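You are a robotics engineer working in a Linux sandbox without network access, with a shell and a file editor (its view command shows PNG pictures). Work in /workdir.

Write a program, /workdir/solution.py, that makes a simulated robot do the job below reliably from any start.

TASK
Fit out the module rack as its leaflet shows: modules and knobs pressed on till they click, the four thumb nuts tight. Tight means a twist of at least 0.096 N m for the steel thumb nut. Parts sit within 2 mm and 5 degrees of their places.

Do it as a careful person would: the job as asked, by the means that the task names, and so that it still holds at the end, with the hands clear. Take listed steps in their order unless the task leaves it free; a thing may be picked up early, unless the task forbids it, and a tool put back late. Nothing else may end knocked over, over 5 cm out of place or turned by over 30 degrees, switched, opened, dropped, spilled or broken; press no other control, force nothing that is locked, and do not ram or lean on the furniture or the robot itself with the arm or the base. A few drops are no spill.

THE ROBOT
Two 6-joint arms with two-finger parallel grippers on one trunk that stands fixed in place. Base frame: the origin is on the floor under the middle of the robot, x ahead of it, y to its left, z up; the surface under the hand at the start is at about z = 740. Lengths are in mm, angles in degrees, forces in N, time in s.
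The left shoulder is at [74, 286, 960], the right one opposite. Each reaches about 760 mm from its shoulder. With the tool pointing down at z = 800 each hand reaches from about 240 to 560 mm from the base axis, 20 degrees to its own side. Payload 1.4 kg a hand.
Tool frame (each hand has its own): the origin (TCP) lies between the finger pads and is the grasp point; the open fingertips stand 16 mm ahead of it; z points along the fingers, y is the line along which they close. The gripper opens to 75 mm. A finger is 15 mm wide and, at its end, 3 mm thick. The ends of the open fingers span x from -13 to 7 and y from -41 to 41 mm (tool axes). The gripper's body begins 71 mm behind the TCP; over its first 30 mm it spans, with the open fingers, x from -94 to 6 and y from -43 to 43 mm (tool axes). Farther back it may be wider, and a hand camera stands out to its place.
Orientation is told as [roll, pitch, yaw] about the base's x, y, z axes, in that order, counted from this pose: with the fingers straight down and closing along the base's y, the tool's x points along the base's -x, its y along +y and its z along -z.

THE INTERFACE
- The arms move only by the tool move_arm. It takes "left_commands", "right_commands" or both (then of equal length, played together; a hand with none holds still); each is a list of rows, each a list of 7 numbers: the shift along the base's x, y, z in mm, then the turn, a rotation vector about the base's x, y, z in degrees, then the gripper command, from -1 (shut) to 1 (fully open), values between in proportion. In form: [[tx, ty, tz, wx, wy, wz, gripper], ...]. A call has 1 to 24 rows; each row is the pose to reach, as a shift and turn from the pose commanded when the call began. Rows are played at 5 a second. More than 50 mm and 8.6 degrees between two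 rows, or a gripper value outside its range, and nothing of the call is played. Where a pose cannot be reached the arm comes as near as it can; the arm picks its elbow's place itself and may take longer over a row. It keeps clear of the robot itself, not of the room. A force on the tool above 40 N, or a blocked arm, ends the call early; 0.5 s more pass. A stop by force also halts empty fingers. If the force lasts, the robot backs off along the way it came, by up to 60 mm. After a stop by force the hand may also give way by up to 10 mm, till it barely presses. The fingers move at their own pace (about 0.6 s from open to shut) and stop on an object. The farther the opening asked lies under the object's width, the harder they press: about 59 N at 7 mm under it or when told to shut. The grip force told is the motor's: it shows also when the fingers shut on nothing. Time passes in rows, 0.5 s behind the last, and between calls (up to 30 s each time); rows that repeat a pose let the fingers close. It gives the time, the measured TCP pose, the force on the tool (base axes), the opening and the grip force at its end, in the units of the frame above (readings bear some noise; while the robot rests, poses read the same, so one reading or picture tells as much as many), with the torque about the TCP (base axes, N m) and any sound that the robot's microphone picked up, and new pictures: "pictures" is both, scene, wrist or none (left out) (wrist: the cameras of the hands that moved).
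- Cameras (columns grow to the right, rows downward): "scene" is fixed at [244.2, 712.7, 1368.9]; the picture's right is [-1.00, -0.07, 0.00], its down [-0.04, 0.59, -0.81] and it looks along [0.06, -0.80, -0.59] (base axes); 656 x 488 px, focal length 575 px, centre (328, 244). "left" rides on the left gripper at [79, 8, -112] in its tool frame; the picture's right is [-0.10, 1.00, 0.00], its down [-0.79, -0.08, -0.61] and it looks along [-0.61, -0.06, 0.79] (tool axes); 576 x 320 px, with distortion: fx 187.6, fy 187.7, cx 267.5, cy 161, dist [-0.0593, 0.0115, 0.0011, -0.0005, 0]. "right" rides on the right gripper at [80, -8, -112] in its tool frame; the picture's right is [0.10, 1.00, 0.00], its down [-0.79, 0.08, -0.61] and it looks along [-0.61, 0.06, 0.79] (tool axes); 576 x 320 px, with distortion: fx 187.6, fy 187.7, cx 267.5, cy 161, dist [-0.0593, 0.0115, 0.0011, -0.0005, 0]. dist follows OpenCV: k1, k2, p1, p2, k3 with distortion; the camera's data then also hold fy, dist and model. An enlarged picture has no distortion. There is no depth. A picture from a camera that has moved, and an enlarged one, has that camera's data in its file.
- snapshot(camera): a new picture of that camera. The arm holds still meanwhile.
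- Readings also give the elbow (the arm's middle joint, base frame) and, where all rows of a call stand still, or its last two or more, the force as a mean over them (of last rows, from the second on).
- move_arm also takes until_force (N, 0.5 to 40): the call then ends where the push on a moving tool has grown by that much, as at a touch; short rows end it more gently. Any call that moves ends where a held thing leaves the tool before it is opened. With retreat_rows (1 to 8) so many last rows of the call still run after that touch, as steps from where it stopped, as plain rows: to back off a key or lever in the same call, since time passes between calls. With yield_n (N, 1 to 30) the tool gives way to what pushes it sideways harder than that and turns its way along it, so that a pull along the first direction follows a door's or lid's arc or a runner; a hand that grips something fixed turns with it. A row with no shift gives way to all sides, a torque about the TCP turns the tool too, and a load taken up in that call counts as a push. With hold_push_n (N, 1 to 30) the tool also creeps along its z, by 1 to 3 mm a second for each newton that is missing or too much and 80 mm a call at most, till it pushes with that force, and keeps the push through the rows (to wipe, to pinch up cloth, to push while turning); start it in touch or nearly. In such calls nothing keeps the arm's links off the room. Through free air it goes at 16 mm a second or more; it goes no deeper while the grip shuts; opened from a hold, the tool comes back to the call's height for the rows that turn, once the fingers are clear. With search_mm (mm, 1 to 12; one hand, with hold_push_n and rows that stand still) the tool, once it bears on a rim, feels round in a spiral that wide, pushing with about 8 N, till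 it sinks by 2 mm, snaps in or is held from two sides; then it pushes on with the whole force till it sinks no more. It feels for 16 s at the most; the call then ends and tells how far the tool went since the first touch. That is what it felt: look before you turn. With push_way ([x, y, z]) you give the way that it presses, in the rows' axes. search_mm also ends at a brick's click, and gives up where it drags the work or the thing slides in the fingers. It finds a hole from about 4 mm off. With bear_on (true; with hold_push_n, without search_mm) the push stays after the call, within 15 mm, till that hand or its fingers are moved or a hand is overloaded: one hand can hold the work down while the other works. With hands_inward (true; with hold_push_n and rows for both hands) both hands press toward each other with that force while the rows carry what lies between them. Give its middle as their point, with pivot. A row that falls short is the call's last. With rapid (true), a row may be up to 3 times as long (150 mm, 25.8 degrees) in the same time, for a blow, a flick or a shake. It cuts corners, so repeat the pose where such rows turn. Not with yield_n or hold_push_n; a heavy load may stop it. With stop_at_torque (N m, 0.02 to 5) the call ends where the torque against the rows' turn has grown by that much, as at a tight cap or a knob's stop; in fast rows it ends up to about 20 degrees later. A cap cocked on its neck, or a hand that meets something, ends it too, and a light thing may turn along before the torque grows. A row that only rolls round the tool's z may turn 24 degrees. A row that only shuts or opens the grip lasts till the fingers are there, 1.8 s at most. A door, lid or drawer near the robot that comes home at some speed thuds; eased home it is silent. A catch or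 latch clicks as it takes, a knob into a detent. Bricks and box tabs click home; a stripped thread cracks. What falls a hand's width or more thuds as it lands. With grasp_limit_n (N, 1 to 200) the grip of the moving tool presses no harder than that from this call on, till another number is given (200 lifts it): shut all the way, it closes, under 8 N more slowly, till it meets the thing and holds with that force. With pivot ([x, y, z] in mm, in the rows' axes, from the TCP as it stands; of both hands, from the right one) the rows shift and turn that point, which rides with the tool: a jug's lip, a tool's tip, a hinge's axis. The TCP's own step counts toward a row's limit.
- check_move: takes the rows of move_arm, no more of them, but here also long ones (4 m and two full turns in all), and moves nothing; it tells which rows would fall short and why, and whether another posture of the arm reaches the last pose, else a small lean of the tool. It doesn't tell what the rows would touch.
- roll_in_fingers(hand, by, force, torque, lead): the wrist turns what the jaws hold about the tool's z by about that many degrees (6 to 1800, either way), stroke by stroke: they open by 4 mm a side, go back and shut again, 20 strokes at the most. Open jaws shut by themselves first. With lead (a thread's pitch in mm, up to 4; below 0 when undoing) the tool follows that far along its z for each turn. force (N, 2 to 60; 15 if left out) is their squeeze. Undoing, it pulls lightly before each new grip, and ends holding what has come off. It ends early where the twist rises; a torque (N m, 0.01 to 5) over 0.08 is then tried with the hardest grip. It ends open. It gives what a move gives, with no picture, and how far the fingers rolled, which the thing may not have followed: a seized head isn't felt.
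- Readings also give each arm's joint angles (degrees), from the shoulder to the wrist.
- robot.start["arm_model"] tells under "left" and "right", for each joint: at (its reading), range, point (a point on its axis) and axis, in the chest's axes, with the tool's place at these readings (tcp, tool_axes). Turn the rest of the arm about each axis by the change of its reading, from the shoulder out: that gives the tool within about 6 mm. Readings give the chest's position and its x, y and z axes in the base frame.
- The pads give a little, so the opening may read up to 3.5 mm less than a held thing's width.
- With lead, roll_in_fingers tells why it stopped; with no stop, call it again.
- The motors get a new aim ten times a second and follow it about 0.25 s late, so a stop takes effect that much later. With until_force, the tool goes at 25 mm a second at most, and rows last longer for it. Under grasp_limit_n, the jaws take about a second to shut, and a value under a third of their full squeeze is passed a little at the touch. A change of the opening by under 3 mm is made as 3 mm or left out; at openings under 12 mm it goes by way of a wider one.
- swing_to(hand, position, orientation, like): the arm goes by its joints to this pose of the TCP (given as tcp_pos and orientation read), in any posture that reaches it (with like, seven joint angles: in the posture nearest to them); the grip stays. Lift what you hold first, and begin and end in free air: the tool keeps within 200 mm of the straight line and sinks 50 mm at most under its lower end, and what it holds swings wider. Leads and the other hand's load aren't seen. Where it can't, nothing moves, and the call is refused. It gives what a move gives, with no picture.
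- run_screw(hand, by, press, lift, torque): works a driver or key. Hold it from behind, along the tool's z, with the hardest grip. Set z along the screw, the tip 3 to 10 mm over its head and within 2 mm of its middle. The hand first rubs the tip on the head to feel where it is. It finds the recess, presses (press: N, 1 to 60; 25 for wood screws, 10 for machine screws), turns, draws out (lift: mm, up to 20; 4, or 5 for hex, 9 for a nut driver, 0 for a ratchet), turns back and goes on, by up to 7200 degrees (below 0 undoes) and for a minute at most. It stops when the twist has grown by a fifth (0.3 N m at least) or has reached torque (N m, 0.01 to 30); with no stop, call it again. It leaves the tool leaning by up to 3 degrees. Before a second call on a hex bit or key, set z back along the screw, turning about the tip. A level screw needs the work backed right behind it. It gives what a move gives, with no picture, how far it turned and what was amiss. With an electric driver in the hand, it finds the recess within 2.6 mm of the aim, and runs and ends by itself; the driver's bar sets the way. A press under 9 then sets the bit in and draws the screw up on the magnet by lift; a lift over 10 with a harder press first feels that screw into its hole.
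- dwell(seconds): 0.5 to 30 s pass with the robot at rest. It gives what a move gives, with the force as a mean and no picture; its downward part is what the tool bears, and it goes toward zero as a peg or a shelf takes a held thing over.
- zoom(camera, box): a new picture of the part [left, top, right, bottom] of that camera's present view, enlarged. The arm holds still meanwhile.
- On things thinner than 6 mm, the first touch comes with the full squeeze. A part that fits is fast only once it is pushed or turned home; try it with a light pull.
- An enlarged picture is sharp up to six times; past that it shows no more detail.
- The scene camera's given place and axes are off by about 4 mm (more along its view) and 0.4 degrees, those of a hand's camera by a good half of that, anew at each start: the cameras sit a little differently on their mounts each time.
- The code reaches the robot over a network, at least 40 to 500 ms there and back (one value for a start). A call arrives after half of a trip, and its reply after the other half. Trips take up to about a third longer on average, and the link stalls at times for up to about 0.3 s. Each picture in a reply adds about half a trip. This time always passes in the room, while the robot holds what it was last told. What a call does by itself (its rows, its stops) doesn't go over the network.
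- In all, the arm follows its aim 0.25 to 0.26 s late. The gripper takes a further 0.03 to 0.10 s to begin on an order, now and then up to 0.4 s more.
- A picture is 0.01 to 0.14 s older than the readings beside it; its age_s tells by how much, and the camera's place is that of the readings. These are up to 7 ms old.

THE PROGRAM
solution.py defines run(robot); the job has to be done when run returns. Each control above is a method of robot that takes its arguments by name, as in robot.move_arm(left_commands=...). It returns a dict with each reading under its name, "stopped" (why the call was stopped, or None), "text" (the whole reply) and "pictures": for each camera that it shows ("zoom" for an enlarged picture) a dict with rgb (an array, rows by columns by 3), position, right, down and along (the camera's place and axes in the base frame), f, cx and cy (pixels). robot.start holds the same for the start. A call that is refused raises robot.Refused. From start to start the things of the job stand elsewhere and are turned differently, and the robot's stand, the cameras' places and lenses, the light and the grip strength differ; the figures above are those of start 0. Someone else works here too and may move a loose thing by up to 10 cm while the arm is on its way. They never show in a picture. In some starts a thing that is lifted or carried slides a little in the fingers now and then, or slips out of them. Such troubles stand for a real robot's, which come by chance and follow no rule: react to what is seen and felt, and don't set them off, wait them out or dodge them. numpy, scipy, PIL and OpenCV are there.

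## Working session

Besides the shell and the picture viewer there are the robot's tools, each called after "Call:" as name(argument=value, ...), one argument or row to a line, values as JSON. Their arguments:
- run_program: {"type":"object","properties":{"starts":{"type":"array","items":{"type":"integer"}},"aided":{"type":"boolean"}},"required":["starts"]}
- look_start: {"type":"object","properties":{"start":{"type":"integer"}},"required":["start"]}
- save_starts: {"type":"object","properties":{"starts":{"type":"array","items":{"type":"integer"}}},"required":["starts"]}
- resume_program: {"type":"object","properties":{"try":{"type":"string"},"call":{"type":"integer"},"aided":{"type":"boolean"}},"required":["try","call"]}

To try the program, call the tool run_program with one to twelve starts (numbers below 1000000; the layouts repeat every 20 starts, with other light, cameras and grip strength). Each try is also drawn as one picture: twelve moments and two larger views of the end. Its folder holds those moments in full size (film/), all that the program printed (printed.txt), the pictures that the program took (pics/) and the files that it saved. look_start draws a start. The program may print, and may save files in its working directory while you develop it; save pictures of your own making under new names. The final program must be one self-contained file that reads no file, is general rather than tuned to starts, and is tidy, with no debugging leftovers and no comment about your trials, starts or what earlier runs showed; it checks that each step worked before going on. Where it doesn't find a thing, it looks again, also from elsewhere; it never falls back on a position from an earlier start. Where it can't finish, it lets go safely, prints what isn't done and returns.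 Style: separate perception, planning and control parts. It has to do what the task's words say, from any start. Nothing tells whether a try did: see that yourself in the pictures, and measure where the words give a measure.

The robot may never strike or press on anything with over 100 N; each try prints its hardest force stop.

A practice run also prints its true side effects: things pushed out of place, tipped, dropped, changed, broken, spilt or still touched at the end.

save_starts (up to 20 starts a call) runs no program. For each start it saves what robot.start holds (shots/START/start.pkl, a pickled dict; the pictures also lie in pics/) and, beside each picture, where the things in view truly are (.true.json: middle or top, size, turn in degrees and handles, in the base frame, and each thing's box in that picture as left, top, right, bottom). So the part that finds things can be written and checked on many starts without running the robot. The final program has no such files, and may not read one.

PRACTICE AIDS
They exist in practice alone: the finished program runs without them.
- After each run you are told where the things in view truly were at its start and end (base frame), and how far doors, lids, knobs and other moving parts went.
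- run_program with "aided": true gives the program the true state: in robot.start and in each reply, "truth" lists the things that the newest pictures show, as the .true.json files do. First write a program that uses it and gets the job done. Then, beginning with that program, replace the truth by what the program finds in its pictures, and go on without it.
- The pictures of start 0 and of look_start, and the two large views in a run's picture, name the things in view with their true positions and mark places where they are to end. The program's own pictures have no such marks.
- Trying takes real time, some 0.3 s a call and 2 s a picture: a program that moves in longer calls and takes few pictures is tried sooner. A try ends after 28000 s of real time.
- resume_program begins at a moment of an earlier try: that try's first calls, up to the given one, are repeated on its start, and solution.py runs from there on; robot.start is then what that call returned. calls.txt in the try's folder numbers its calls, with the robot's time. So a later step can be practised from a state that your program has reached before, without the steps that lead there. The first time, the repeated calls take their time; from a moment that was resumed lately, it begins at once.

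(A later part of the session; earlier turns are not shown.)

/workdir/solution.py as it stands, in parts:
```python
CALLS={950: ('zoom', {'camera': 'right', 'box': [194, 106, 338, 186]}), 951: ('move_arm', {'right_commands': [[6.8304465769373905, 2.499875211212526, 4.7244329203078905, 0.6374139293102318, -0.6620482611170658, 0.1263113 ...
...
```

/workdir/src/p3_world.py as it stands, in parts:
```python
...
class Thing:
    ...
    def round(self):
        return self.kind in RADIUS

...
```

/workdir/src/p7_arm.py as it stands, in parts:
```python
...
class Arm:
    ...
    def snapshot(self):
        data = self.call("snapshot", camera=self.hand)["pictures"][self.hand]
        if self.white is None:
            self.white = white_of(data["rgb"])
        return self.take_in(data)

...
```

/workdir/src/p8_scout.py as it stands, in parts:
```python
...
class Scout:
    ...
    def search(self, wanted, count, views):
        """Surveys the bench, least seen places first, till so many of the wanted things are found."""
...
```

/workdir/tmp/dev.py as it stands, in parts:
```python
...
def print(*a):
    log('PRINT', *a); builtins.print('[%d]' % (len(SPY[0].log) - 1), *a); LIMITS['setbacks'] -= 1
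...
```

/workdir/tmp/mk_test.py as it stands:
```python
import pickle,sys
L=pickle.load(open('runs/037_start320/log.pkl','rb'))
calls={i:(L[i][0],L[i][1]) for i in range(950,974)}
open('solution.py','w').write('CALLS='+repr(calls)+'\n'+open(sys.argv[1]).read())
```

```bash
cd /workdir; cat > tmp/t2.py <<'E'
import numpy as np
def show(robot,tag,r=None):
    z=robot.snapshot(camera='right'); t=z.get('truth')
    out=[(x['centre'],x['tilt'],x['yaw'],x['foot_top_z']) for x in t if x['name']=='small green knob']
    print(tag,(r or {}).get('heard'),(r or {}).get('stopped'),(r or {}).get('right_tcp_pos'),(r or {}).get('right_opening'),out)
def run(robot):
    show(robot,'start')
    for i in range(956,973):
        if CALLS[i][0]!='move_arm': continue
        r=robot.move_arm(**CALLS[i][1]); show(robot,i,r)
    print(r['text'][:600])
E
python3 tmp/mk_test.py tmp/t2.py; sed -n 1,110p src/p6_plan.py; sed -n 131,172p src/p1_shape.py
```

```text
# ======================================================================================================
# Planning: grasps and transfers
# ======================================================================================================

# Where a part belongs: on which thing, its pose there, and how far above that pose the two first meet.
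Seat = namedtuple("Seat", "base local entry")
# A way to pinch a thing, in its frame: the line of closing is y of axes; the fingertips stay short of the faces.
Pinch = namedtuple("Pinch", "centre axes width cost faces")
# held is the thing's pose in the tool frame; centre is the point of the thing that lies between the pads.
Grasp = namedtuple("Grasp", "cost hand tool held centre width opening")
Rest = namedtuple("Rest", "turn settled cost")
# A grasp, and the pose to which it brings the thing: its seat if final, else a place on the board.
Move = namedtuple("Move", "cost grasp target final")

STEEPEST = np.cos(56 * DEG)         # the fingers never point farther from straight down
ROOM_COST = np.array([np.inf, 6.0, 3.0, 1.2, 0.3, 0.0])         # for no room, and for each margin of the terrain
ROUGH = 11                                                      # a rough check takes one in so many points
RELEASE = {True: 9.0, False: 18.0}                              # how far the fingers open at a seat, and elsewhere
HOVER = 26.0                                                    # from so high over a grasp the last look is taken
HANDY_X = 350.0                                                 # so far ahead the hands can lean in most ways
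STROKE_OPENING = 2 * RADIUS["nut"] + 12
RACK_SHIFT = 38.0                                               # so far the rack may be drawn toward the robot
AWKWARD = 7.0                                                   # the cost of a pinch from which on that pays


def seat_of(world, thing, colour):
    if thing.kind == "module":
        return Seat(world.rack, pose((0, SLOT_Y[colour], SEAT_Z)), 52.0)
    if thing.kind == "nut":
        return Seat(world.rack, pose((HOLE_X, SLOT_Y[colour], SEAT_Z + PANEL_Z)), STUD_TOP - SEAT_Z - PANEL_Z)
    return Seat(world.modules[colour], pose((SHAFT_X[thing.kind], 0, KNOB_Z)), SHAFT_TOP - KNOB_Z)


def pinches(thing):
    if thing.kind == "module":
        handle = np.array([HANDLE_X, 0, PANEL_Z + 10])
        return [*(Pinch(handle, rots(2, k * np.pi / 2), (25.8, 7.8)[k % 2], 2.0 * (k % 2), [(-EZ, 8.7)]) for k in range(4)),
                *(Pinch(np.array([29, y, PANEL_Z / 2]), rots(0, k * np.pi / 2), PANEL_Z, 2 + abs(y) / 8, [])
                  for k in (-1, 1) for y in (-17, -8, 8, 17))]
    radius, height = RADIUS[thing.kind], HEIGHT[thing.kind]
    middle, off = (8.2, 2.5) if thing.kind == "nut" else (height / 2, 4.2)
    return [*(Pinch(z * EZ, np.eye(3), 2 * radius, cost, [(-EZ, z), (EZ, height - z), (EX, radius), (-EX, radius)])
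              for z, cost in ((middle, 0.0), (middle - off, 2.0), (middle + off, 2.0))),
            *(Pinch(height / 2 * EZ, rots(0, k * np.pi / 2), height, 3.0, []) for k in (-1, 1))]


def spares(thing):
    """By how much the fingers may open beyond a pinch; over a module they stay narrower than its panel."""
    return (16, 9) if thing.round else (13, 9)


def rests(thing):
    """The ways to set a thing down: its turn as the fingers open, the turn to which it settles, and the cost."""
    if thing.kind == "module":
        return [Rest(R, R, 0.0) for R in rots(0, np.array([0, 1, -1]) * LYING_MODULE)]
    leaning = [(0, 0), (180, 180)] + [(k * a, k * b) for k in (-1, 1) for a, b in ((20, 0), (90, 90), (104, 90))]
    return [Rest(rots(1, a * DEG), rots(1, b * DEG), 1.0 * (a != b)) for a, b in leaning]


def pinched_turns(thing, T, pinch, step):
    """How a thing may be turned once the pads have squared it up, and by how much they turn it."""
    if not thing.round:
        return T[None, :3, :3], np.zeros(1)
    across = unit(np.cross(EZ, T[:3, 2]) + 1e-3 * np.cross(T[:3, 2], EX))
    level = np.c_[np.cross(across, T[:3, 2]), across, T[:3, 2]]
    spins = np.arange(0, 360, step) if pinch.faces else [0]
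    spin, askew = (a.ravel() * DEG for a in np.meshgrid(spins, np.arange(-15, 16, step)))
    return level @ rots(2, spin) @ rots(0, askew), np.abs(askew)


def grasp_choices(thing, T, pinch, spare, floor, step=15):
    """Tool poses that pinch a thing which rests at T, its poses in the tool, the costs, and a number for each way to hold it."""
    turns, askew = pinched_turns(thing, T, pinch, step)
    grips = pinch.axes @ tool_axes(0.0, np.arange(0, 360, step / 2) * DEG)
    axes = turns[:, None] @ grips
    i, j = np.nonzero((axes[..., 2, 2] < -STEEPEST) & (np.abs(axes[..., 2, 1]) < 0.62) & (askew[:, None] * 11 < spare - 5))
    axes, grips, centre = axes[i, j], grips[j], carry(T, pinch.centre)
    overshoot = np.full(len(axes), 11.0)           # how far the fingertips reach past the centre
    for normal, distance in [(-axes[:, 2], centre[2] - floor + 0.5), *((n @ grips, d) for n, d in pinch.faces)]:
        free = distance - 1.2 - np.abs(normal[:, :2]) @ [FINGERTIP_HALF, pinch.width / 2 + 2.5]
        overshoot = np.where(normal[:, 2] > STEEPEST, np.minimum(overshoot, free / np.maximum(normal[:, 2], 0.1)), overshoot)
    pads = np.c_[np.full(len(axes), GRIP_POINT[0]), 0 * overshoot, FINGERTIP_Z - overshoot]
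    tools = poses_of(centre - np.einsum("nij,nj->ni", axes, pads), axes)
    held = poses_of(pads - pinch.centre @ grips, grips.transpose(0, 2, 1))
    costs = pinch.cost + (askew[i] / (12 * DEG)) ** 2 + 16 * axes[:, 2, 1] ** 2 + 0.6 * np.maximum(4 - overshoot, 0) ** 1.5
    return tools, held, np.where(overshoot > 0, costs, np.inf), j


def landed(tools, spare):
    """How high tools stand till their fingers close by so much, if the lower fingertip has come down on the floor."""
    return shifted(tools, (np.abs(tools[..., 2, 1]) * spare / 2)[..., None] * EZ)


def effort(world, hand, tools, lift):
    """What it costs an arm to come down on each of some tool poses: a stretched arm is a shaky one."""
    q, above = (world.errors[hand].rough_joints(shifted(tools, height * EZ)) for height in (0, lift))
    room, ease = (np.minimum(joint_room(q, low), joint_room(above, low)) / DEG for low in (JOINT_LOW, EASY_LOW))
    cost = (np.maximum(12 - ease, 0) / 6) ** 2 + (np.maximum(-q[..., 2] / DEG - 10, 0) / 25) ** 2
    return np.where(room > 2, cost, np.inf)


def leaning(tools, scale):
    """What it costs to tilt the hand away from the tilt at which its camera sees best."""
    return ((np.arcsin(-tools[..., 2, 0]) / DEG - 8) / scale) ** 2


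def repeating(tools, thing):
    """What it costs to try a thing again with the hand much as it was when that failed."""
TABLE_Z, BOARD_Z = 740.0, 750.0
COLOURS = ("red", "blue", "yellow", "green")
SLOT_Y = dict(zip(COLOURS, (63.0, 21.0, -21.0, -63.0)))
SEAT_Z, STUD_TOP = 12.7, 74.0                                      # in the rack, above the board
PANEL_Z, SHAFT_TOP, HOLE_X, HANDLE_X = 53.0, 66.5, -60.0, 7.0      # in a module, from the middle of its underside
KNOB_Z, SHAFT_X = 54.8, {"large": -26.0, "small": 46.0}
RADIUS = {"large": 10.6, "small": 7.75, "nut": 9.15}
HEIGHT = {"large": 17.3, "small": 17.3, "nut": 12.8}
BOARD_HALF = np.array([164.4, 319.3])
# Cross-sections of a finger from its root to its tip: x0, x1, y0, y1 (outward from the pad) and z.
FINGER = np.array([[-90, 5.2, 4.35, 26.8, -65], [-54, 5.3, 2.3, 21.8, -45], [-34, 5.4, 0.5, 12.9, -25],
                   [-21.4, 5.3, -0.25, 6.7, -8], [-13.5, 5.4, -0.3, 5, 4], [-6, 5.7, 0.2, 2.5, 15]])
FINGERTIP_Z, FINGERTIP_HALF, GRIP_POINT = 16.0, 6.2, np.array([-1.0, 0.0, 11.0])       # in the tool frame


def module_shape(colour):
    shape = Shape().box((-67.8, 67.8), (-20.1, 20.1), (50.1, PANEL_Z), colour)
    shape.box((-49.75, 49.75), (-18.6, 18.6), (6.1, 50.1), colour)
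    for k in (-1, 1):
        shape.block((*sorted((21 * k, 48 * k)), -16.8, 16.8, 0), (*sorted((19 * k, 49.75 * k)), -18.6, 18.6, 6.1), colour)
    shape.box((HANDLE_X - 3.9, HANDLE_X + 3.9), (-12.9, 12.9), (PANEL_Z, 72.9), "steel", fillet=1.5)
    print_z = (PANEL_Z - 0.1, PANEL_Z + 0.03)
    shape.cylinder(HOLE_X, 0, 3.35, print_z, "any", ["top"])
    for x, dial in ((SHAFT_X["large"], 15.45), (SHAFT_X["small"], 13.45)):
        shape.cylinder(x, 0, dial, print_z, "dark", ["top"])
        shape.cylinder(x, 0, 4.6, (PANEL_Z, KNOB_Z), "steel", ["top"])
        shape.cylinder(x, 0, 3.0, (KNOB_Z, 65.3), "steel", ["top", "flank"])
    return shape.done()


def rack_shape():
    shape = Shape().box((-50.9, 50.9), (-84, 84), (0, 10), "grey", "none")
    for k in (-1, 1):
        shape.box((-70.9, 70.9), (84 * k, 98 * k), (4.8, 65.4), "brown", fillet=2)
        shape.box((50.9 * k, 68.8 * k), (-84, 84), (0, 62), "grey")
    for y in (-42, 0, 42):
        shape.box((-50.9, 50.9), (y - 1.5, y + 1.5), (0, 58), "grey", "top")
    for colour, y in SLOT_Y.items():
        shape.cylinder(HOLE_X, y, 2.2, (62, STUD_TOP), "steel", ["top", "flank"])
        shape.box((-69.2, -68.8), (y - 16.1, y + 16.1), (44, 58), colour, "front")
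        shape.box((-18, 18), (y - 11.8, y + 11.8), (10, 16.8), "green", "top")
    return shape.done()
```

Call:
resume_program(
  try="037_start320",
  call=955,
  aided=true,
)

```text
start 320: the program ran to its end; ended at 2430 s after 31 calls; force stops 0; side effects: none; picture: runs/039_start320/film.png
truly, at the start (base frame, mm): red module middle [383.0, -289.0, 770.0], turned -109.0 degrees; large red knob middle [284.0, -206.0, 758.0], turned -75.0 degrees; small red knob middle [214.0, 119.0, 758.0], turned 132.0 degrees; steel thumb nut middle [256.0, 156.0, 756.0], turned -63.0 degrees; blue module middle [421.0, 140.0, 786.0], turned -90.0 degrees; large blue knob middle [297.0, 147.0, 758.0], turned 65.0 degrees; small blue knob middle [283.0, -324.0, 758.0], turned 140.0 degrees; steel thumb nut middle [253.0, 78.0, 756.0], turned -112.0 degrees; yellow module middle [421.0, -200.0, 786.0], turned -90.0 degrees; large yellow knob middle [288.0, -104.0, 758.0], turned 164.0 degrees; small yellow knob middle [291.0, -27.0, 758.0], turned -56.0 degrees; steel thumb nut middle [235.0, -85.0, 756.0], turned -152.0 degrees; green module middle [454.0, 242.0, 770.0], turned -28.0 degrees; large green knob middle [282.0, -271.0, 758.0], turned 132.0 degrees; small green knob middle [170.0, 267.0, 748.0], turned 85.0 degrees; steel thumb nut middle [226.0, -209.0, 756.0], turned 110.0 degrees
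truly, at the end (base frame, mm): red module middle [411.0, 34.0, 799.0], turned -90.0 degrees; large red knob middle [385.0, 34.0, 826.0], turned -43.0 degrees; small red knob middle [457.0, 34.0, 826.0], turned -104.0 degrees; steel thumb nut middle [351.0, 34.0, 822.0], turned -45.0 degrees; blue module middle [411.0, -8.0, 799.0], turned -90.0 degrees; large blue knob middle [385.0, -8.0, 826.0], turned 13.0 degrees; small blue knob middle [457.0, -8.0, 826.0], turned -83.0 degrees; steel thumb nut middle [351.0, -8.0, 822.0], turned -91.0 degrees; yellow module middle [411.0, -50.0, 799.0], turned -90.0 degrees; large yellow knob middle [385.0, -50.0, 826.0], turned 75.0 degrees; small yellow knob middle [457.0, -50.0, 826.0], turned 135.0 degrees; steel thumb nut middle [351.0, -92.0, 822.0], turned 150.0 degrees; green module middle [411.0, -92.0, 799.0], turned -90.0 degrees; large green knob middle [385.0, -92.0, 826.0], turned 69.0 degrees; small green knob middle [457.0, -93.0, 826.0], turned -178.0 degrees; steel thumb nut middle [351.0, -50.0, 822.0], turned 120.0 degrees
start None None None None [([457.0, -93.0, 830.0], 2, -178.0, [822.0, 839.0])]
956 None None [455.6, -90.3, 832.3] 14.7 [([457.0, -93.0, 828.0], 2, -178.0, [819.0, 837.0])]
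957 None None [455.7, -90.0, 832.4] 14.7 [([457.0, -93.0, 828.0], 2, -178.0, [819.0, 837.0])]
958 None None [455.7, -90.4, 832.3] 14.7 [([457.0, -93.0, 828.0], 2, -178.0, [819.0, 837.0])]
959 None None [455.8, -90.2, 832.4] 14.7 [([457.0, -93.0, 828.0], 2, -178.0, [819.0, 837.0])]
960 None None [456.6, -90.0, 832.8] 23.7 [([457.0, -93.0, 827.0], 0, -178.0, [819.0, 836.0])]
961 None None [457.6, -90.0, 857.7] 23.7 [([457.0, -93.0, 827.0], 0, -178.0, [819.0, 836.0])]
963 None None [456.8, -90.5, 867.0] 23.7 [([457.0, -93.0, 827.0], 0, -178.0, [819.0, 836.0])]
964 None None [454.9, -90.2, 869.0] 0.0 [([457.0, -93.0, 827.0], 0, -178.0, [819.0, 836.0])]
966 None None [454.7, -89.3, 863.2] 0.0 [([457.0, -93.0, 827.0], 0, -178.0, [819.0, 836.0])]
967 None None [455.3, -88.4, 851.3] 0.0 [([457.0, -92.0, 827.0], 4, -178.0, [818.0, 836.0])]
968 None None [455.0, -88.7, 850.9] 0.0 [([457.0, -92.0, 826.0], 5, -178.0, [817.0, 836.0])]
969 None None [455.2, -88.6, 851.1] 0.0 [([457.0, -92.0, 826.0], 5, -178.0, [817.0, 836.0])]
970 None None [455.4, -88.8, 851.1] 0.0 [([457.0, -92.0, 826.0], 5, -178.0, [817.0, 836.0])]
971 None None [455.9, -89.2, 851.2] 0.0 [([457.0, -92.0, 826.0], 5, -178.0, [817.0, 836.0])]
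972 None None [456.3, -89.3, 875.0] 24.0 [([457.0, -93.0, 826.0], 0, -178.0, [817.0, 834.0])]
clock: 2429.1
left_tcp_pos: [182.2, 408.4, 1060.7]
left_orientation: [0.2, -17.1, 42.1]
left_contact_force: [0.6, -0.7, 0.6]
left_mean force: [0.9, 0.17, -0.32]
left_moment: [0.03, 0.01, 0.02]
left_opening: 23.7
left_grip_force: 0.1
left_joint angles: [-41.3, -25.6, 0.0, 104.7, 83.9, 90.4, 0.8]
left_elbow: [-10.9, 238.0, 1197.9]
right_tcp_pos: [456.3, -89.3, 875.0]
right_orientation: [-0.6, -6.0, -75.2]
right_contact_force: [1.5, 0.2, -2.1]
right_mean force: [1.75, 1.01, -2.01]
right_moment: [0.05, -0.07, -0.01]
right_opening: 24.0
right_grip_force: 0.1
right_joint angles: [24.6, 42.2, 0.0, 69
```

```bash
cd /workdir; cat > tmp/t3.py <<'E'
import numpy as np
def show(robot,tag,r=None):
    z=robot.snapshot(camera='right'); t=z.get('truth')
    out=[(x['centre'],x['tilt'],x['yaw'],x['foot_top_z']) for x in t if x['name'] in('small green knob','green module')]
    print(tag,(r or {}).get('heard'),(r or {}).get('stopped'),(r or {}).get('right_tcp_pos'),(r or {}).get('right_opening'),(r or {}).get('right_contact_force'),out)
def run(robot):
    for i in range(956,973):
        if CALLS[i][0]!='move_arm': continue
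        r=robot.move_arm(**CALLS[i][1])
    show(robot,i,r)
    g=-0.3
    r=robot.move_arm(right_commands=[[0,0,-z,0,0,0,g] for z in (10,20,30,40,44,44,44)]); show(robot,'down',r)
    r=robot.move_arm(right_commands=[[0,0,0,0,0,0,-1]]*5); show(robot,'shut',r)
    for k in range(4):
        r=robot.move_arm(right_commands=[[0,0,5,0,0,0,-1]]*4); show(robot,'pull%d'%k,r)
    r=robot.move_arm(right_commands=[[0,0,-z,0,0,0,-1] for z in (7,14,20,20)]); show(robot,'down',r)
    r=robot.move_arm(**CALLS[956][1]); show(robot,'again',r)
E
python3 tmp/mk_test.py tmp/t3.py
```

```text
(no output)
```

Call:
resume_program(
  try="037_start320",
  call=955,
  aided=true,
)

```text
start 320: the program ran to its end; ended at 2441 s after 32 calls; force stops 0; side effects: rack green small is still touched; picture: runs/040_start320/film.png
truly, at the start (base frame, mm): red module middle [383.0, -289.0, 770.0], turned -109.0 degrees; large red knob middle [284.0, -206.0, 758.0], turned -75.0 degrees; small red knob middle [214.0, 119.0, 758.0], turned 132.0 degrees; steel thumb nut middle [256.0, 156.0, 756.0], turned -63.0 degrees; blue module middle [421.0, 140.0, 786.0], turned -90.0 degrees; large blue knob middle [297.0, 147.0, 758.0], turned 65.0 degrees; small blue knob middle [283.0, -324.0, 758.0], turned 140.0 degrees; steel thumb nut middle [253.0, 78.0, 756.0], turned -112.0 degrees; yellow module middle [421.0, -200.0, 786.0], turned -90.0 degrees; large yellow knob middle [288.0, -104.0, 758.0], turned 164.0 degrees; small yellow knob middle [291.0, -27.0, 758.0], turned -56.0 degrees; steel thumb nut middle [235.0, -85.0, 756.0], turned -152.0 degrees; green module middle [454.0, 242.0, 770.0], turned -28.0 degrees; large green knob middle [282.0, -271.0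, 758.0], turned 132.0 degrees; small green knob middle [170.0, 267.0, 748.0], turned 85.0 degrees; steel thumb nut middle [226.0, -209.0, 756.0], turned 110.0 degrees
truly, at the end (base frame, mm): red module middle [411.0, 34.0, 799.0], turned -90.0 degrees; large red knob middle [385.0, 34.0, 826.0], turned -43.0 degrees; small red knob middle [457.0, 34.0, 826.0], turned -104.0 degrees; steel thumb nut middle [351.0, 34.0, 822.0], turned -45.0 degrees; blue module middle [411.0, -8.0, 799.0], turned -90.0 degrees; large blue knob middle [385.0, -8.0, 826.0], turned 13.0 degrees; small blue knob middle [457.0, -8.0, 826.0], turned -83.0 degrees; steel thumb nut middle [351.0, -8.0, 822.0], turned -91.0 degrees; yellow module middle [411.0, -50.0, 799.0], turned -90.0 degrees; large yellow knob middle [385.0, -50.0, 826.0], turned 75.0 degrees; small yellow knob middle [457.0, -50.0, 826.0], turned 135.0 degrees; steel thumb nut middle [351.0, -92.0, 822.0], turned 150.0 degrees; green module middle [411.0, -92.0, 799.0], turned -90.0 degrees; large green knob middle [385.0, -92.0, 826.0], turned 69.0 degrees; small green knob middle [457.0, -92.0, 826.0], turned -179.0 degrees; steel thumb nut middle [351.0, -50.0, 822.0], turned 120.0 degrees
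972 None None [456.1, -89.8, 875.0] 24.0 [-0.9, 0.4, -2.1] [([411.0, -92.0, 799.0], 0, -90.0, [762.0, 835.0]), ([457.0, -93.0, 826.0], 0, -179.0, [817.0, 834.0])]
down None None [460.6, -87.5, 848.4] 27.0 [0.8, 1.6, 1.6] [([411.0, -92.0, 799.0], 0, -90.0, [762.0, 835.0]), ([457.0, -93.0, 826.0], 0, -179.0, [817.0, 834.0])]
shut snap None [456.6, -88.7, 848.1] 14.1 [-3.0, -1.4, 2.6] [([411.0, -92.0, 799.0], 0, -90.0, [762.0, 836.0]), ([457.0, -92.0, 826.0], 3, -177.0, [817.0, 835.0])]
pull0 None None [456.5, -88.9, 848.3] 14.1 [-4.8, -1.4, 0.8] [([411.0, -92.0, 799.0], 0, -90.0, [762.0, 835.0]), ([457.0, -92.0, 826.0], 2, -177.0, [817.0, 835.0])]
pull1 None None [455.9, -88.8, 848.3] 14.1 [-7.5, -3.6, -2.5] [([411.0, -92.0, 799.0], 0, -90.0, [762.0, 835.0]), ([457.0, -92.0, 826.0], 2, -178.0, [817.0, 835.0])]
pull2 None None [455.9, -89.2, 848.5] 14.1 [-6.3, -3.5, -4.1] [([411.0, -92.0, 799.0], 0, -90.0, [762.0, 835.0]), ([457.0, -92.0, 826.0], 2, -178.0, [817.0, 835.0])]
pull3 None None [455.5, -89.3, 849.0] 14.1 [-7.1, -2.7, -6.4] [([411.0, -92.0, 799.0], 0, -90.0, [762.0, 836.0]), ([457.0, -92.0, 826.0], 2, -178.0, [817.0, 835.0])]
down None None [456.5, -88.5, 847.9] 14.1 [1.6, 1.0, 3.1] [([411.0, -92.0, 799.0], 0, -90.0, [762.0, 836.0]), ([457.0, -92.0, 826.0], 1, -178.0, [817.0, 835.0])]
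again None None [456.3, -88.4, 848.3] 14.1 [-1.5, -0.5, 1.6] [([411.0, -92.0, 799.0], 0, -90.0, [762.0, 835.0]), ([457.0, -92.0, 826.0], 1, -179.0, [818.0, 835.0])]
```

```bash
cd /workdir; sed -n 110,420p src/p6_plan.py
```

```text
    """What it costs to try a thing again with the hand much as it was when that failed."""
    return sum(5 * np.exp(-(((tools - tool) / [1, 1, 1, 40]) ** 2).sum((1, 2))) for tool in thing.misses)


def unseen(world, terrain, hand, tools, thing):
    """What it costs if the hand's camera does not see a thing as the hand comes down on it."""
    return 4.0 * terrain.hides(carry_all(tools, world.mount(hand)[None, :3, 3])[:, 0] + HOVER * EZ, world.middle(thing))


def crowded(costs, world, terrain, hand, tools, opening, stride=1):
    """Adds to the costs of some tool poses what it costs the hand to come near other things or the robot's stand."""
    mount, possible = world.mount(hand), np.isfinite(costs)
    room = terrain.room(tools[possible], hand_points(mount, opening)[::stride])
    bulk = carry_all(tools[possible], np.vstack([BODY_POINTS[::9], carry(mount, CAMERA_POINTS[::3])])[::min(stride, 4)])
    from_stand = np.maximum(bulk[..., 0] - STAND_FRONT, bulk[..., 2] - STAND_TOP).min(1)
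    costs = costs.copy()
    costs[possible] += ROOM_COST[np.searchsorted((0, *Terrain.MARGINS), room)] + (np.maximum(32 - from_stand, 0) / 10) ** 2
    return costs


def upright(T):
    return T[2, 2] > np.cos(8 * DEG)


def leaders(costs, groups, count):
    """The numbers of the few cheapest entries of each group."""
    order = np.lexsort((costs, groups))
    rank = np.arange(len(order)) - np.searchsorted(groups[order], groups[order])
    return order[(rank < count) & np.isfinite(costs[order])]


class Planner:
    """Plans how one part gets to its seat, by way of places on the board where one grasp will not do."""

    MOVE_COST = 5.0

    def __init__(self, world, thing, seat, hand, but=(), keep_clear=()):
        self.world, self.thing, self.seat, self.hand = world, thing, seat, hand
        self.terrain, self.rests = terrain_of(world, [thing, *but]), rests(thing)
        self.ground = terrain_of(world, [thing, *but], keep_clear) if keep_clear else self.terrain
        self.alone, self.grasps, self.free_places, self.onward = (
            functools.lru_cache(None)(method) for method in (self.alone, self.grasps, self.free_places, self.onward))

    def alone(self, *up):
        """A pose in free air in which the given direction of the thing points up, and the terrain of the thing alone."""
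        T = pose((400, 0, 1000), turn_onto(np.array(up), EZ))
        return T, Terrain([(self.thing.shape, T)])

    def suited(self, grasps, turn):
        """Those grasps in which the thing can be taken up or set down when it is turned so; all, if no turn is given."""
        if turn is None:
            return grasps
        ups = [grasp.held[:3, :3] @ turn[2] for grasp in grasps]
        grasps = [grasp for grasp, up in zip(grasps, ups) if up[2] < -STEEPEST and abs(up[1]) < 0.1]
        if self.thing.round:
            return grasps
        (T, own), mount = self.alone(*turn[2].round(3)), self.world.mounts[self.hand]
        return [grasp for grasp in grasps if own.room(T @ inverse(grasp.held)[None], hand_points(mount, grasp.opening))]

    def grasps(self, hand):
        """For each way to hold the thing, the hand's best grasp on it where it lies."""
        found = self.search_grasps(hand, 15)
        if self.thing.round and (not found or found[0].cost > 6):
            found = self.search_grasps(hand, 7.5)
        return found if self.thing.round else self.suited(found, self.world.pose(self.thing)[:3, :3])

    def search_grasps(self, hand, step):
        world, thing, found = self.world, self.thing, []
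        floors = np.unique(world.floor(world.middle(thing) + level_shifts(20, 20)))
        for pinch, spare, floor in itertools.product(pinches(thing), spares(thing), floors):
            tools, held, costs, ways = grasp_choices(thing, world.pose(thing), pinch, spare, floor, step)
            costs += effort(world, hand, tools, HOVER) + leaning(tools, 35) + repeating(tools, thing)
            costs += unseen(world, self.terrain, hand, tools, thing) + 1.5 * (spare < 10) + 0.7 * (hand != self.hand)
            opening = pinch.width + spare
            best, stood = leaders(costs, ways, 8 if found and found[0].cost < 1.5 else len(costs)), landed(tools, spare)
            best = best[leaders(crowded(costs[best], world, self.terrain, hand, stood[best], opening, ROUGH), ways[best], 90 / step)]
            costs = crowded(costs[best], world, self.terrain, hand, stood[best], opening)
            found += [Grasp(costs[k], hand, tools[best[k]], held[best[k]], pinch.centre, pinch.width, opening)
                      for k in leaders(costs, ways[best], 1)]
            found.sort(key=lambda grasp: grasp.cost)
        return found

    def plain_grasps(self, hand, turn):
        """Some grasps on the thing wherever it rests on the board, turned so."""
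        T, spare, found = resting(self.thing.shape, turn, np.zeros(3), 0.0), spares(self.thing)[0], []
        for pinch in pinches(self.thing)[:1 if self.thing.round else None]:
            tools, _, costs, _ = grasp_choices(self.thing, T, pinch, spare, 0.0)
            found += [Grasp(cost, hand, tool, inverse(tool) @ T, pinch.centre, pinch.width, pinch.width + spare)
                      for cost, tool in zip(costs, tools) if cost < pinch.cost + 1.0]
        return self.suited([found[k] for k in self.world.rng.permutation(len(found))[:90]], turn)

    def free_places(self, k):
        """The places at which the thing may be set down in its k-th way, and their costs."""
        targets, costs = self.draw_places(self.rests[k].turn)
        return targets, costs + self.rests[k].cost

    def draw_places(self, turn):
        """Random poses on the board in which the thing, turned so, has room; and their costs."""
        world, shape, terrain, uniform = self.world, self.thing.shape, self.ground, self.world.rng.uniform
        T = resting(shape, turn, np.zeros(3), 0.0)
        outline = np.unique(np.round(carry(T, shape.skin)[:, :2] / 5), axis=0) * 5
        footprint = np.c_[outline, np.full(len(outline), 2.0)]
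        spots = carry(world.pose(world.board), uniform(-1, 1, (1000 if self.thing.round else 12000, 3)) * [*BOARD_HALF, 0])
        frames = poses_of(spots, rots(2, uniform(0, 2 * np.pi, len(spots))))
        support = footprint * [[2.2, 2.2, 1], [0.6, 0.8, 1]][not self.thing.round]
        frames = frames[(world.floor(carry_all(frames, support[::ROUGH // 2])) == BOARD_Z).all(1)]
        frames = frames[terrain.room(frames, footprint[::ROUGH]) >= 7]
        frames = frames[terrain.room(frames, footprint) >= 7][:250]
        tight = sum(terrain.room(frames, footprint + spare * unit(footprint * [1, 1, 0])) < 10 for spare in (0, 10, 22))
        far = np.linalg.norm(frames[:, :2, 3] - world.pose(world.rack)[:2, 3], axis=1)
        return frames @ T, 0.8 * tight + far / 300

    def goals(self, stops):
        """Where the next move may lead with so many stops to make: turn, poses, and the cost from there on."""
        if stops == 0:
            spins = np.arange(0, 360, 15) * DEG if self.thing.round else np.zeros(1)
            yield np.eye(3), self.world.pose(self.seat.base) @ self.seat.local @ poses_of(0.0, rots(2, spins)), 0 * spins
        for k, rest in enumerate(self.rests) if stops else ():
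            if upright(rest.settled) == (stops == 1) and rest.settled[2, 2] > -0.5:
                targets, costs = self.free_places(k)
                yield rest.turn, targets, costs + self.MOVE_COST + self.onward(k, stops - 1)

    def onward(self, k, stops):
        """The cost of the way to the seat, with so many more stops, from each free place of the k-th kind."""
        rest, targets = self.rests[k], self.free_places(k)[0]
        starts = targets @ inverse(resting(self.thing.shape, rest.turn, np.zeros(3), 0.0))
        starts = starts @ resting(self.thing.shape, rest.settled, np.zeros(3), 0.0)
        best, stride = np.full(len(starts), np.inf), ROUGH if self.thing.round else 1
        for hand in HANDS:
            plain = self.plain_grasps(hand, rest.settled)
            for turn, targets, costs in self.goals(stops):
                grasps = self.suited(plain, turn)
                if grasps and len(targets) and len(starts):
                    ahead = self.holding(grasps, targets, costs[:, None], stops == 0, ROUGH if stops else stride).min(0)
                    ahead += [grasp.cost for grasp in grasps]
                    best = np.minimum(best, self.holding(grasps, starts, ahead, False, stride).min(1))
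        return best

    def holding(self, grasps, targets, costs, final, stride=1):
        """Adds to some costs what it takes to hold the thing at each target (rows) in each grasp (columns)."""
        world, hand = self.world, grasps[0].hand
        tools = targets[:, None] @ np.linalg.inv([grasp.held for grasp in grasps])
        costs = costs + leaning(tools, 15 if final else 35) + effort(world, hand, tools, self.seat.entry + 14 if final else HOVER)
        if final and self.thing.kind == "nut":
            turned = targets[:, None] @ pose(R=rots(2, -75 * DEG)) @ np.linalg.inv(targets[:, None]) @ tools
            costs += np.minimum(effort(world, hand, turned, 0), 4)
        widths = np.array([grasp.width for grasp in grasps])
        for width in np.unique(widths):
            same = widths == width
            costs[:, same] = crowded(costs[:, same], world, self.terrain, hand, tools[:, same], width + RELEASE[final], stride)
        return costs

    def best_move(self, choices, goals, final):
        """The cheapest move to any of the goals, with a grasp out of one of the lists."""
        moves, start = [], self.world.pose(self.thing)[:3, 3]
        for turn, targets, costs in goals:
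            for grasps in filter(None, (self.suited(grasps, turn)[:40] for grasps in choices)):
                costs_ = (costs + np.linalg.norm(targets[:, :3, 3] - start, axis=1) / 250)[:, None] + [g.cost for g in grasps]
                rough = self.holding(grasps, targets, costs_, final, ROUGH)
                for g, grasp in enumerate(grasps):
                    best = np.argsort(rough[:, g])[:6]
                    exact = self.holding([grasp], targets[best], costs_[best, g:g + 1], final)[:, 0]
                    moves += [Move(cost, grasp, targets[t], final) for cost, t in zip(exact, best) if np.isfinite(cost)]
        return min(moves, key=lambda move: move.cost, default=None)

    def next_move(self):
        """The first move of the best way to the seat; its cost is that of the whole way."""
        choices, best = [self.grasps(hand) for hand in HANDS], None
        for stops in range(0 if upright(self.world.pose(self.thing)) else 1, 4) if any(choices) else ():
            if best is None or best.cost > (stops + 1.5) * self.MOVE_COST + 3 * stops:
                move = self.best_move(choices, self.goals(stops), stops == 0)
                best = move if move and (best is None or move.cost < best.cost) else best
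        return best

    def aside(self, grasps=None):
        """The best move to any free place, with one of the given grasps or of all."""
        goals = ((rest.turn, *self.free_places(k), 4 * (1 - rest.settled[2, 2])) for k, rest in enumerate(self.rests))
        return self.best_move([grasps] if grasps else [self.grasps(hand) for hand in HANDS],
                              ((turn, targets, costs + lying) for turn, targets, costs, lying in goals), False)

    def as_taken(self, grasp, turn):
        """The best move that lets a held thing go just over a free place, leaning as it did when it was taken up.

        A module is righted as far as the hand can manage.
        """
        up = turn[2] if self.thing.round else max((rest.turn[2] for rest in self.rests), key=lambda up: up @ turn[2])
        righting, goals = rotvec(turn_onto(up, turn[2])), []
        for share in (0,) if self.thing.round else (0, 0.25, 0.5, 0.75, 1):
            targets, costs = self.draw_places(turn @ rot(share * righting))
            costs += np.abs(targets[:, 0, 3] - HANDY_X) / 50 + (1 - share) * np.linalg.norm(righting) / (5 * DEG)
            goals += [(None, shifted(targets, drop * EZ), costs + drop) for drop in ((4, 8, 12) if self.thing.round else (4,))]
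        return self.best_move([[grasp]], goals, False)


def finger_reach(points, margin):
    """For points in the frames of some tools: how far out each finger meets them, if it is larger by a margin."""
    x, y, z = np.moveaxis(points, -1, 0)
    between = (x > np.interp(z, FINGER[:, 4], FINGER[:, 0]) - margin) & (x < FINGER[-1, 1] + margin)
    return np.where(between & (z < FINGERTIP_Z + 1.5 * margin), [-y, y], -99.0)


class Snatching:
    """Searches grips of any lean, which hold a thing by friction alone, just as it lies."""

    def __init__(self, world, thing, hand):
        self.world, self.thing, self.hand, self.terrain = world, thing, hand, terrain_of(world)
        self.skin = carry(world.pose(thing), thing.shape.surface(1.5 if thing.round else 4.0))

    def overlap(self, tools, opening, stride=1):
        return self.terrain.overlap(tools, hand_points(self.world.mount(self.hand), opening)[::stride])

    def stood(self, tools, spare):
        return landed(tools, spare) if self.thing.round else tools

    def first_guesses(self, count=12000):
        world, shape, uniform = self.world, self.thing.shape, self.world.rng.uniform
        heading, spin = uniform(-np.pi, np.pi, (2, count))
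        axes = rots(2, heading) @ rots(1, np.arccos(uniform(0.45, 1, count))) @ rots(2, spin) @ TOOL_DOWN
        anchors = shape.middle + uniform(-1, 1, (count, 3)) * np.minimum(0.3 * (shape.high - shape.low), 30)
        tools = poses_of(carry(world.pose(self.thing), anchors) - axes @ GRIP_POINT, axes)
        tools = tools[np.isfinite(effort(world, self.hand, tools, HOVER))]
        return tools[np.argsort(self.overlap(tools, 30 if self.thing.round else 70, ROUGH))[:500]]

    def rated(self, tools):
        """The grasps that come of closing the fingers at some tool poses, each after its cost with all overlap counted."""
        world, thing, into_thing = self.world, self.thing, inverse(self.world.pose(self.thing))
        points = (self.skin - tools[:, None, :3, 3]) @ tools[:, :3, :3]
        inner, reach, outer = (finger_reach(points, margin) for margin in (-3.5 if thing.round else -2.5, 0.0, 2.0))
        weights = np.exp((reach - reach.max(2, keepdims=True)) / 0.7)
        contacts = (weights[..., None] * points).sum(2) / weights.sum(2)[..., None]
        widths, centres = reach.max(2).sum(0), contacts.mean(0)
        openings = 4 * np.ceil((outer.max(2) + [centres[:, 1], -centres[:, 1]]).max(0) / 2) + 8
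        middles = np.einsum("nij,nj->ni", tools[:, :3, :3], centres) + tools[:, :3, 3]
        tools = shifted(tools, centres[:, 1:2] * tools[:, :3, 1])
        brink = np.minimum(widths - inner.max(2).sum(0), 8)         # how much of the width only the pads' rims hold
        slant = np.linalg.norm((contacts[1] - contacts[0])[:, ::2], axis=1) / np.maximum(widths, 1)
        arm = np.linalg.norm((middles - world.middle(thing))[:, :2], axis=1)
        costs = effort(world, self.hand, tools, HOVER) + repeating(tools, thing) + (slant / 0.3) ** 2 + (arm / 15) ** 2
        costs += 3 * brink + unseen(world, self.terrain, self.hand, tools, thing) if thing.round else brink ** 2 / 2
        rated = []
        for opening in np.unique(openings[openings <= 75]):
            some = np.flatnonzero((openings == opening) & (widths > 6) & np.isfinite(costs))
            rated += [(costs[k] + overlap, Grasp(costs[k], self.hand, tools[k], inverse(into_thing @ tools[k]),
                                                 carry(into_thing, middles[k]), widths[k], opening))
                      for k, overlap in zip(some, self.overlap(self.stood(tools[some], opening - widths[some]), opening))]
        return rated

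    def grasps(self):
        """Improves the first guesses by ever smaller random changes."""
        found, tools = [], self.first_guesses()
        for scale in np.geomspace(3, 0.6, 12):
            found = sorted(found + self.rated(tools), key=lambda rated: rated[0])[:30] if len(tools) else found
            tools = np.array([nudged(grasp.tool, scale * self.world.rng.normal(0, np.repeat([0.8, 2 * DEG], 3)))
                              for _, grasp in found for _ in range(12)])
        return [grasp._replace(cost=crowded(np.array([grasp.cost]), self.world, self.terrain, self.hand,
                                            self.stood(grasp.tool[None], grasp.opening - grasp.width), grasp.opening)[0])
                for _, grasp in found]


def plan_snatch(world, thing, rival=np.inf):
    """The best grip by friction alone on a thing, if it is clearly better than a pinch of the given cost."""
    limit = rival - (6 if thing.round else 11)
    grasps = [grasp for hand in HANDS for grasp in Snatching(world, thing, hand).grasps()] if limit > 0 else []
    return min((grasp for grasp in grasps if grasp.cost < limit), key=lambda grasp: grasp.cost, default=None)


def plan_clearing(world, thing, seat, hand):
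    """A loose neighbour that keeps a thing from its way to the seat."""
    def gap(other):
        return np.linalg.norm(carry(world.pose(other), other.shape.skin[::5]) - world.middle(thing), axis=1).min()

    neighbours = sorted((other for other in world.parts if other.loose and other is not thing and gap(other) < 150), key=gap)
    for count in range(1, min(len(neighbours), 4) + 1):
        if Planner(world, thing, seat, hand, but=neighbours[:count]).next_move():
            return neighbours[count - 1]
    return None


def behind_rack(world, points):
    x, y, _ = carry(inverse(world.site), points).T
    return (x > 70) & (np.abs(y) < 115)


def cramped(world, thing):
    """Whether a small part lies so close behind the rack that it would be awkward to pinch past the modules."""
    if not (thing.loose and thing.round and behind_rack(world, world.middle(thing))):
        return False
    planner = Planner(world, thing, None, HANDS[0])
    planner.terrain = terrain_of(world, [thing, *world.modules.values()],
                                 [(module.shape, world.site @ seat_of(world, module, colour).local)
                                  for colour, module in world.modules.items()])
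    return all(grasp.cost > AWKWARD for hand in HANDS for grasp in planner.grasps(hand))


def before_rack(world, thing):
    """Whether a loose part lies where the rack is to be drawn, or too near to be picked up afterwards."""
    if not thing.loose:
        return False
    x, y, _ = carry(inverse(world.site) @ world.pose(thing), thing.shape.skin).T
    return ((x > -85 - RACK_SHIFT) & (x < 0) & (np.abs(y) < 104)).any()


def plan_drawing(world):
    """The hand, and the tool pose in which it pinches the middle wall of the empty rack; a low hand pulls best."""
    axes = tool_axes(0.0, np.arange(45, 14, -5) * DEG)
    tools = world.pose(world.rack) @ poses_of([10, 0, 48] - axes @ GRIP_POINT, axes)
    ends, options = shifted(tools, -RACK_SHIFT * world.site[:3, 0]), []
    for hand in HANDS:
        costs = 0.4 * np.arange(len(tools)) + effort(world, hand, tools, HOVER) + effort(world, hand, ends, HOVER)
        costs = crowded(costs, world, terrain_of(world), hand, tools, LOOKING_WIDTH)
        options.append((hand, tools, crowded(costs, world, terrain_of(world, [world.rack]), hand, ends, LOOKING_WIDTH)))
```

```bash
cd /workdir; cat > tmp/tilts.py <<'E'
import re,glob,numpy as np
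R=[]
for f in sorted(glob.glob('runs/03[0-7]_start*/trace.txt')):
    cur=None
    for l in open(f):
        m=re.search(r'PLAN (.*?) final cost (\S+) .* -> .* tilt(-?\d+) roll(-?\d+)',l)
        if m: cur=dict(k=m.group(1).split()[-2] if 'knob' in m.group(1) else m.group(1).split()[-1],tilt=int(m.group(3)),roll=int(m.group(4)),n=0,f=f.split('/')[1],z=None)
        elif cur and ' dip ' in l and 'gap' in l: cur['n']+=1
        elif cur and 'PICKED' in l: cur['z']=float(re.search(r'\[([^\[]*?)\] \d',l).group(1).split()[2])
        elif cur and 'MOUNTED' in l: cur['ok']='True' in l; R.append(cur); cur=None
for k in ('small','large','nut','module'):
    r=[x for x in R if x['k']==k]; t=np.array([x['tilt'] for x in r]); n=np.array([x['n'] for x in r])
    print(k,len(r),[(f'{a}..{b}',int(((t>=a)&(t<b)).sum()),round(float(n[(t>=a)&(t<b)].mean()),1)) for a,b in((-60,-20),(-20,-5),(-5,12),(12,20),(20,28),(28,35),(35,60)) if ((t>=a)&(t<b)).any()])
    print('   held z',np.percentile([x['z'] for x in r],[0,1,5,50,95,100]).round(1),[ (x['f'][-3:],x['tilt'],x['ok'],x['n']) for x in r if abs(x['tilt'])>=34 and k in('small','large')])
E
python3 tmp/tilts.py
```

```text
small 177 [('-20..-5', 5, 3.0), ('-5..12', 15, 4.7), ('12..20', 36, 5.5), ('20..28', 57, 5.3), ('28..35', 38, 5.0), ('35..60', 26, 4.8)]
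   held z [-2.5 -2.3 -2.  -0.9  0.5  3.5] [('130', 38, True, 3), ('130', 38, True, 5), ('130', 45, True, 4), ('224', 38, True, 4), ('224', 37, True, 3), ('225', 37, True, 11), ('242', 45, False, 15), ('247', 37, True, 2), ('259', 45, True, 4), ('279', 38, True, 5), ('302', 45, False, 9), ('304', 38, True, 5), ('304', 37, True, 2), ('307', 38, True, 6), ('309', 38, True, 3), ('310', 38, True, 4), ('311', 37, True, 7), ('324', 38, True, 2), ('324', 37, True, 4), ('325', 37, True, 4), ('325', 38, True, 6), ('330', 38, True, 4), ('330', 38, True, 1), ('330', 38, True, 4), ('330', 45, True, 3), ('339', 38, True, 6)]
large 183 [('-20..-5', 2, 3.5), ('-5..12', 70, 5.0), ('12..20', 57, 4.1), ('20..28', 41, 8.5), ('28..35', 8, 12.0), ('35..60', 5, 3.6)]
   held z [-2.2 -1.9 -1.7 -1.   0.2  1.9] [('224', 38, True, 6), ('292', 38, True, 4), ('304', 38, True, 2), ('324', 38, True, 2), ('332', 38, True, 4)]
nut 193 [('-20..-5', 6, 4.0), ('-5..12', 78, 4.2), ('12..20', 53, 5.6), ('20..28', 27, 6.0), ('28..35', 21, 7.7), ('35..60', 8, 10.8)]
   held z [-2.5 -2.2 -1.6 -0.8  0.5  2.9] []
module 196 [('-5..12', 22, 1.0), ('12..20', 54, 1.0), ('20..28', 44, 1.0), ('28..35', 38, 1.2), ('35..60', 38, 1.1)]
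   held z [-3.2 -2.6 -2.1 -1.   1.   5.9] []
```

```bash
cd /workdir; sed -n 420,480p src/p6_plan.py; sed -n 20,60p src/p3_world.py; grep -n "fitted" src/*.py | cut -c1-170; grep -n "def hand_over" -B22 -A14 src/p3_world.py
```

```text
        options.append((hand, tools, crowded(costs, world, terrain_of(world, [world.rack]), hand, ends, LOOKING_WIDTH)))
    return cheapest(options)


def cheapest(options):
    """The best hand and tool pose out of some lists of poses with their costs; None if none is possible."""
    hand, tools, costs = min(options, key=lambda option: option[2].min())
    return (hand, tools[costs.argmin()]) if np.isfinite(costs.min()) else None


def tools_round(hand, point, pads, tilt):
    """Tool poses that put a point of the tool on a point of the room, turning clockwise from one to the next."""
    radial = np.arctan2(*(point - arm_base(hand))[1::-1])
    axes = tool_axes(radial + np.arange(105, -106, -15) * DEG, tilt)
    return poses_of(point - axes @ pads, axes)


def plan_strokes(world, nut, seat):
    """The hand, and its tool poses round a seated nut in the sense of tightening, that give the longest easy stroke."""
    terrain, point, options = terrain_of(world, [nut]), carry(world.pose(seat.base) @ seat.local, 9.5 * EZ), []
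    for hand, tilt in itertools.product(HANDS, np.arange(8, 48, 6) * DEG):
        tools = tools_round(hand, point, GRIP_POINT, tilt)
        costs = crowded(effort(world, hand, tools, 22) + leaning(tools, 25), world, terrain, hand, tools, STROKE_OPENING)
        for first, last in itertools.combinations(range(len(tools)), 2):
            options.append((last - first - 1.5 * costs[first:last + 1].max(), hand, tools[first:last + 1]))
    worth, hand, tools = max(options, key=lambda option: option[0])
    return (hand, tools) if np.isfinite(worth) else None


def plan_push(world, thing, point):
    """The hand, and the tool pose in which its shut fingertips stand on a point of a thing."""
    terrain, options = terrain_of(world, [thing]), []
    for hand, tilt in itertools.product(HANDS, np.arange(0, 54, 6) * DEG):
        tools = tools_round(hand, point, FINGERTIP_Z * EZ, tilt)
        costs = effort(world, hand, tools, 15) + leaning(tools, 15)
        options.append((hand, tools, crowded(costs, world, terrain, hand, tools, 0.0)))
    return cheapest(options)
class Thing:
    """A rigid thing. Its pose is kept relative to its parent: another thing, a hand's name, or None for the room."""

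    def __init__(self, kind, colour, shape):
        self.kind, self.colour, self.shape = kind, colour, shape
        self.parent, self.local = None, None
        self.slot = None                # its place in the covariance
        self.sure = False               # whether it has been looked at closely where it lies
        self.score = 0.0                # how well it matched when it was found
        self.doubts = 0                 # in how many pictures on end it has not matched
        self.last_place = None
        self.fitted = False
        self.fallen = False             # whether it has slipped out of the fingers and lies as it fell
        self.misses = []                # tool poses with which it could not be picked up

    @property
    def found(self):
        return self.local is not None

    @property
    def plain(self):
        """Whether it has been found beyond doubt; shadows and print may pass for a nut."""
        return self.found and (self.sure or self.kind != "nut" or self.score > 0.73)

    @property
    def loose(self):
        return self.found and self.parent is None

    @property
    def round(self):
        return self.kind in RADIUS

    def __str__(self):
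        noun = {"large": "large knob", "small": "small knob", "nut": "thumb nut"}.get(self.kind, self.kind)
        return f"{self.colour} {noun}" if self.colour else noun


class ArmErrors:
    """How a hand's true pose departs from what its motors read."""

    OFFSET, STAND, FLEX, PLAY, SLACK, MOUNT = (slice(k, k + 6) for k in range(0, 36, 6))
src/p3_world.py:31:        self.fitted = False
src/p3_world.py:185:        thing.sure, thing.fitted, thing.score = False, False, 0.0
src/p8_scout.py:29:            score = max(score for part, score in scores.items() if part is thing or (part.parent is thing and part.fitted))
src/p9_job.py:326:        thing.fitted = clicked and not thing.doubts
src/p9_job.py:349:            thing.fitted = True
src/p9_job.py:430:                self.nut.fitted = height < 1.2
src/p9_job.py:505:            if any(thing.fitted for thing in self.candidates(kind, colour)):
src/p9_job.py:553:        print(f"Not done: {', '.join(missing)}." if missing else "The rack is fitted out.")
152-            rate[:, self.arm_slot[item]] = self.errors[item].rate(self.joints[item], self.sense[item])
153-        elif item is not None:
154-            R = self.pose(item.parent)[:3, :3]
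155-            rate = lever(R @ item.local[:3, 3]) @ self.rate(item.parent)
156-            rate[:, item.slot] = both_axes(R)
157-        return rate
158-
159-    def relative_rate(self, thing, base):
160-        return self.rate(thing) - lever((self.pose(thing) - self.pose(base))[:3, 3]) @ self.rate(base)
161-
162-    def camera_rate(self, hand):
163-        R = self.pose(hand)[:3, :3]
164-        rate = lever(R @ self.mount(hand)[:3, 3]) @ self.rate(hand)
165-        rate[:, self.arm_slot[hand]][:, ArmErrors.MOUNT] = both_axes(R)
166-        return rate
167-
168-    def put(self, thing, local, covariance, parent=None):
169-        """Starts the estimate of a thing afresh."""
170-        thing.parent, thing.local, thing.doubts = parent, local, 0
171-        self.P[thing.slot, :] = self.P[:, thing.slot] = 0
172-        self.P[thing.slot, thing.slot] = covariance
173-
174:    def hand_over(self, thing, parent):
175-        """Keeps a thing's pose relative to another parent from now on."""
176-        T, base = self.pose(thing), self.pose(parent)
177-        change = np.eye(len(self.P))
178-        change[thing.slot] = both_axes(base[:3, :3].T) @ self.relative_rate(thing, parent)
179-        self.P = change @ self.P @ change.T
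180-        thing.parent, thing.local = parent, inverse(base) @ T
181-
182-    def forget(self, thing):
183-        thing.last_place = self.middle(thing) if thing.plain else thing.last_place
184-        self.put(thing, None, 0.0)
185-        thing.sure, thing.fitted, thing.score = False, False, 0.0
186-
187-    def loosen(self, thing, shift, turn):
188-        """Allows for a move of a thing, of so many mm and degrees along and about the room's axes."""
```

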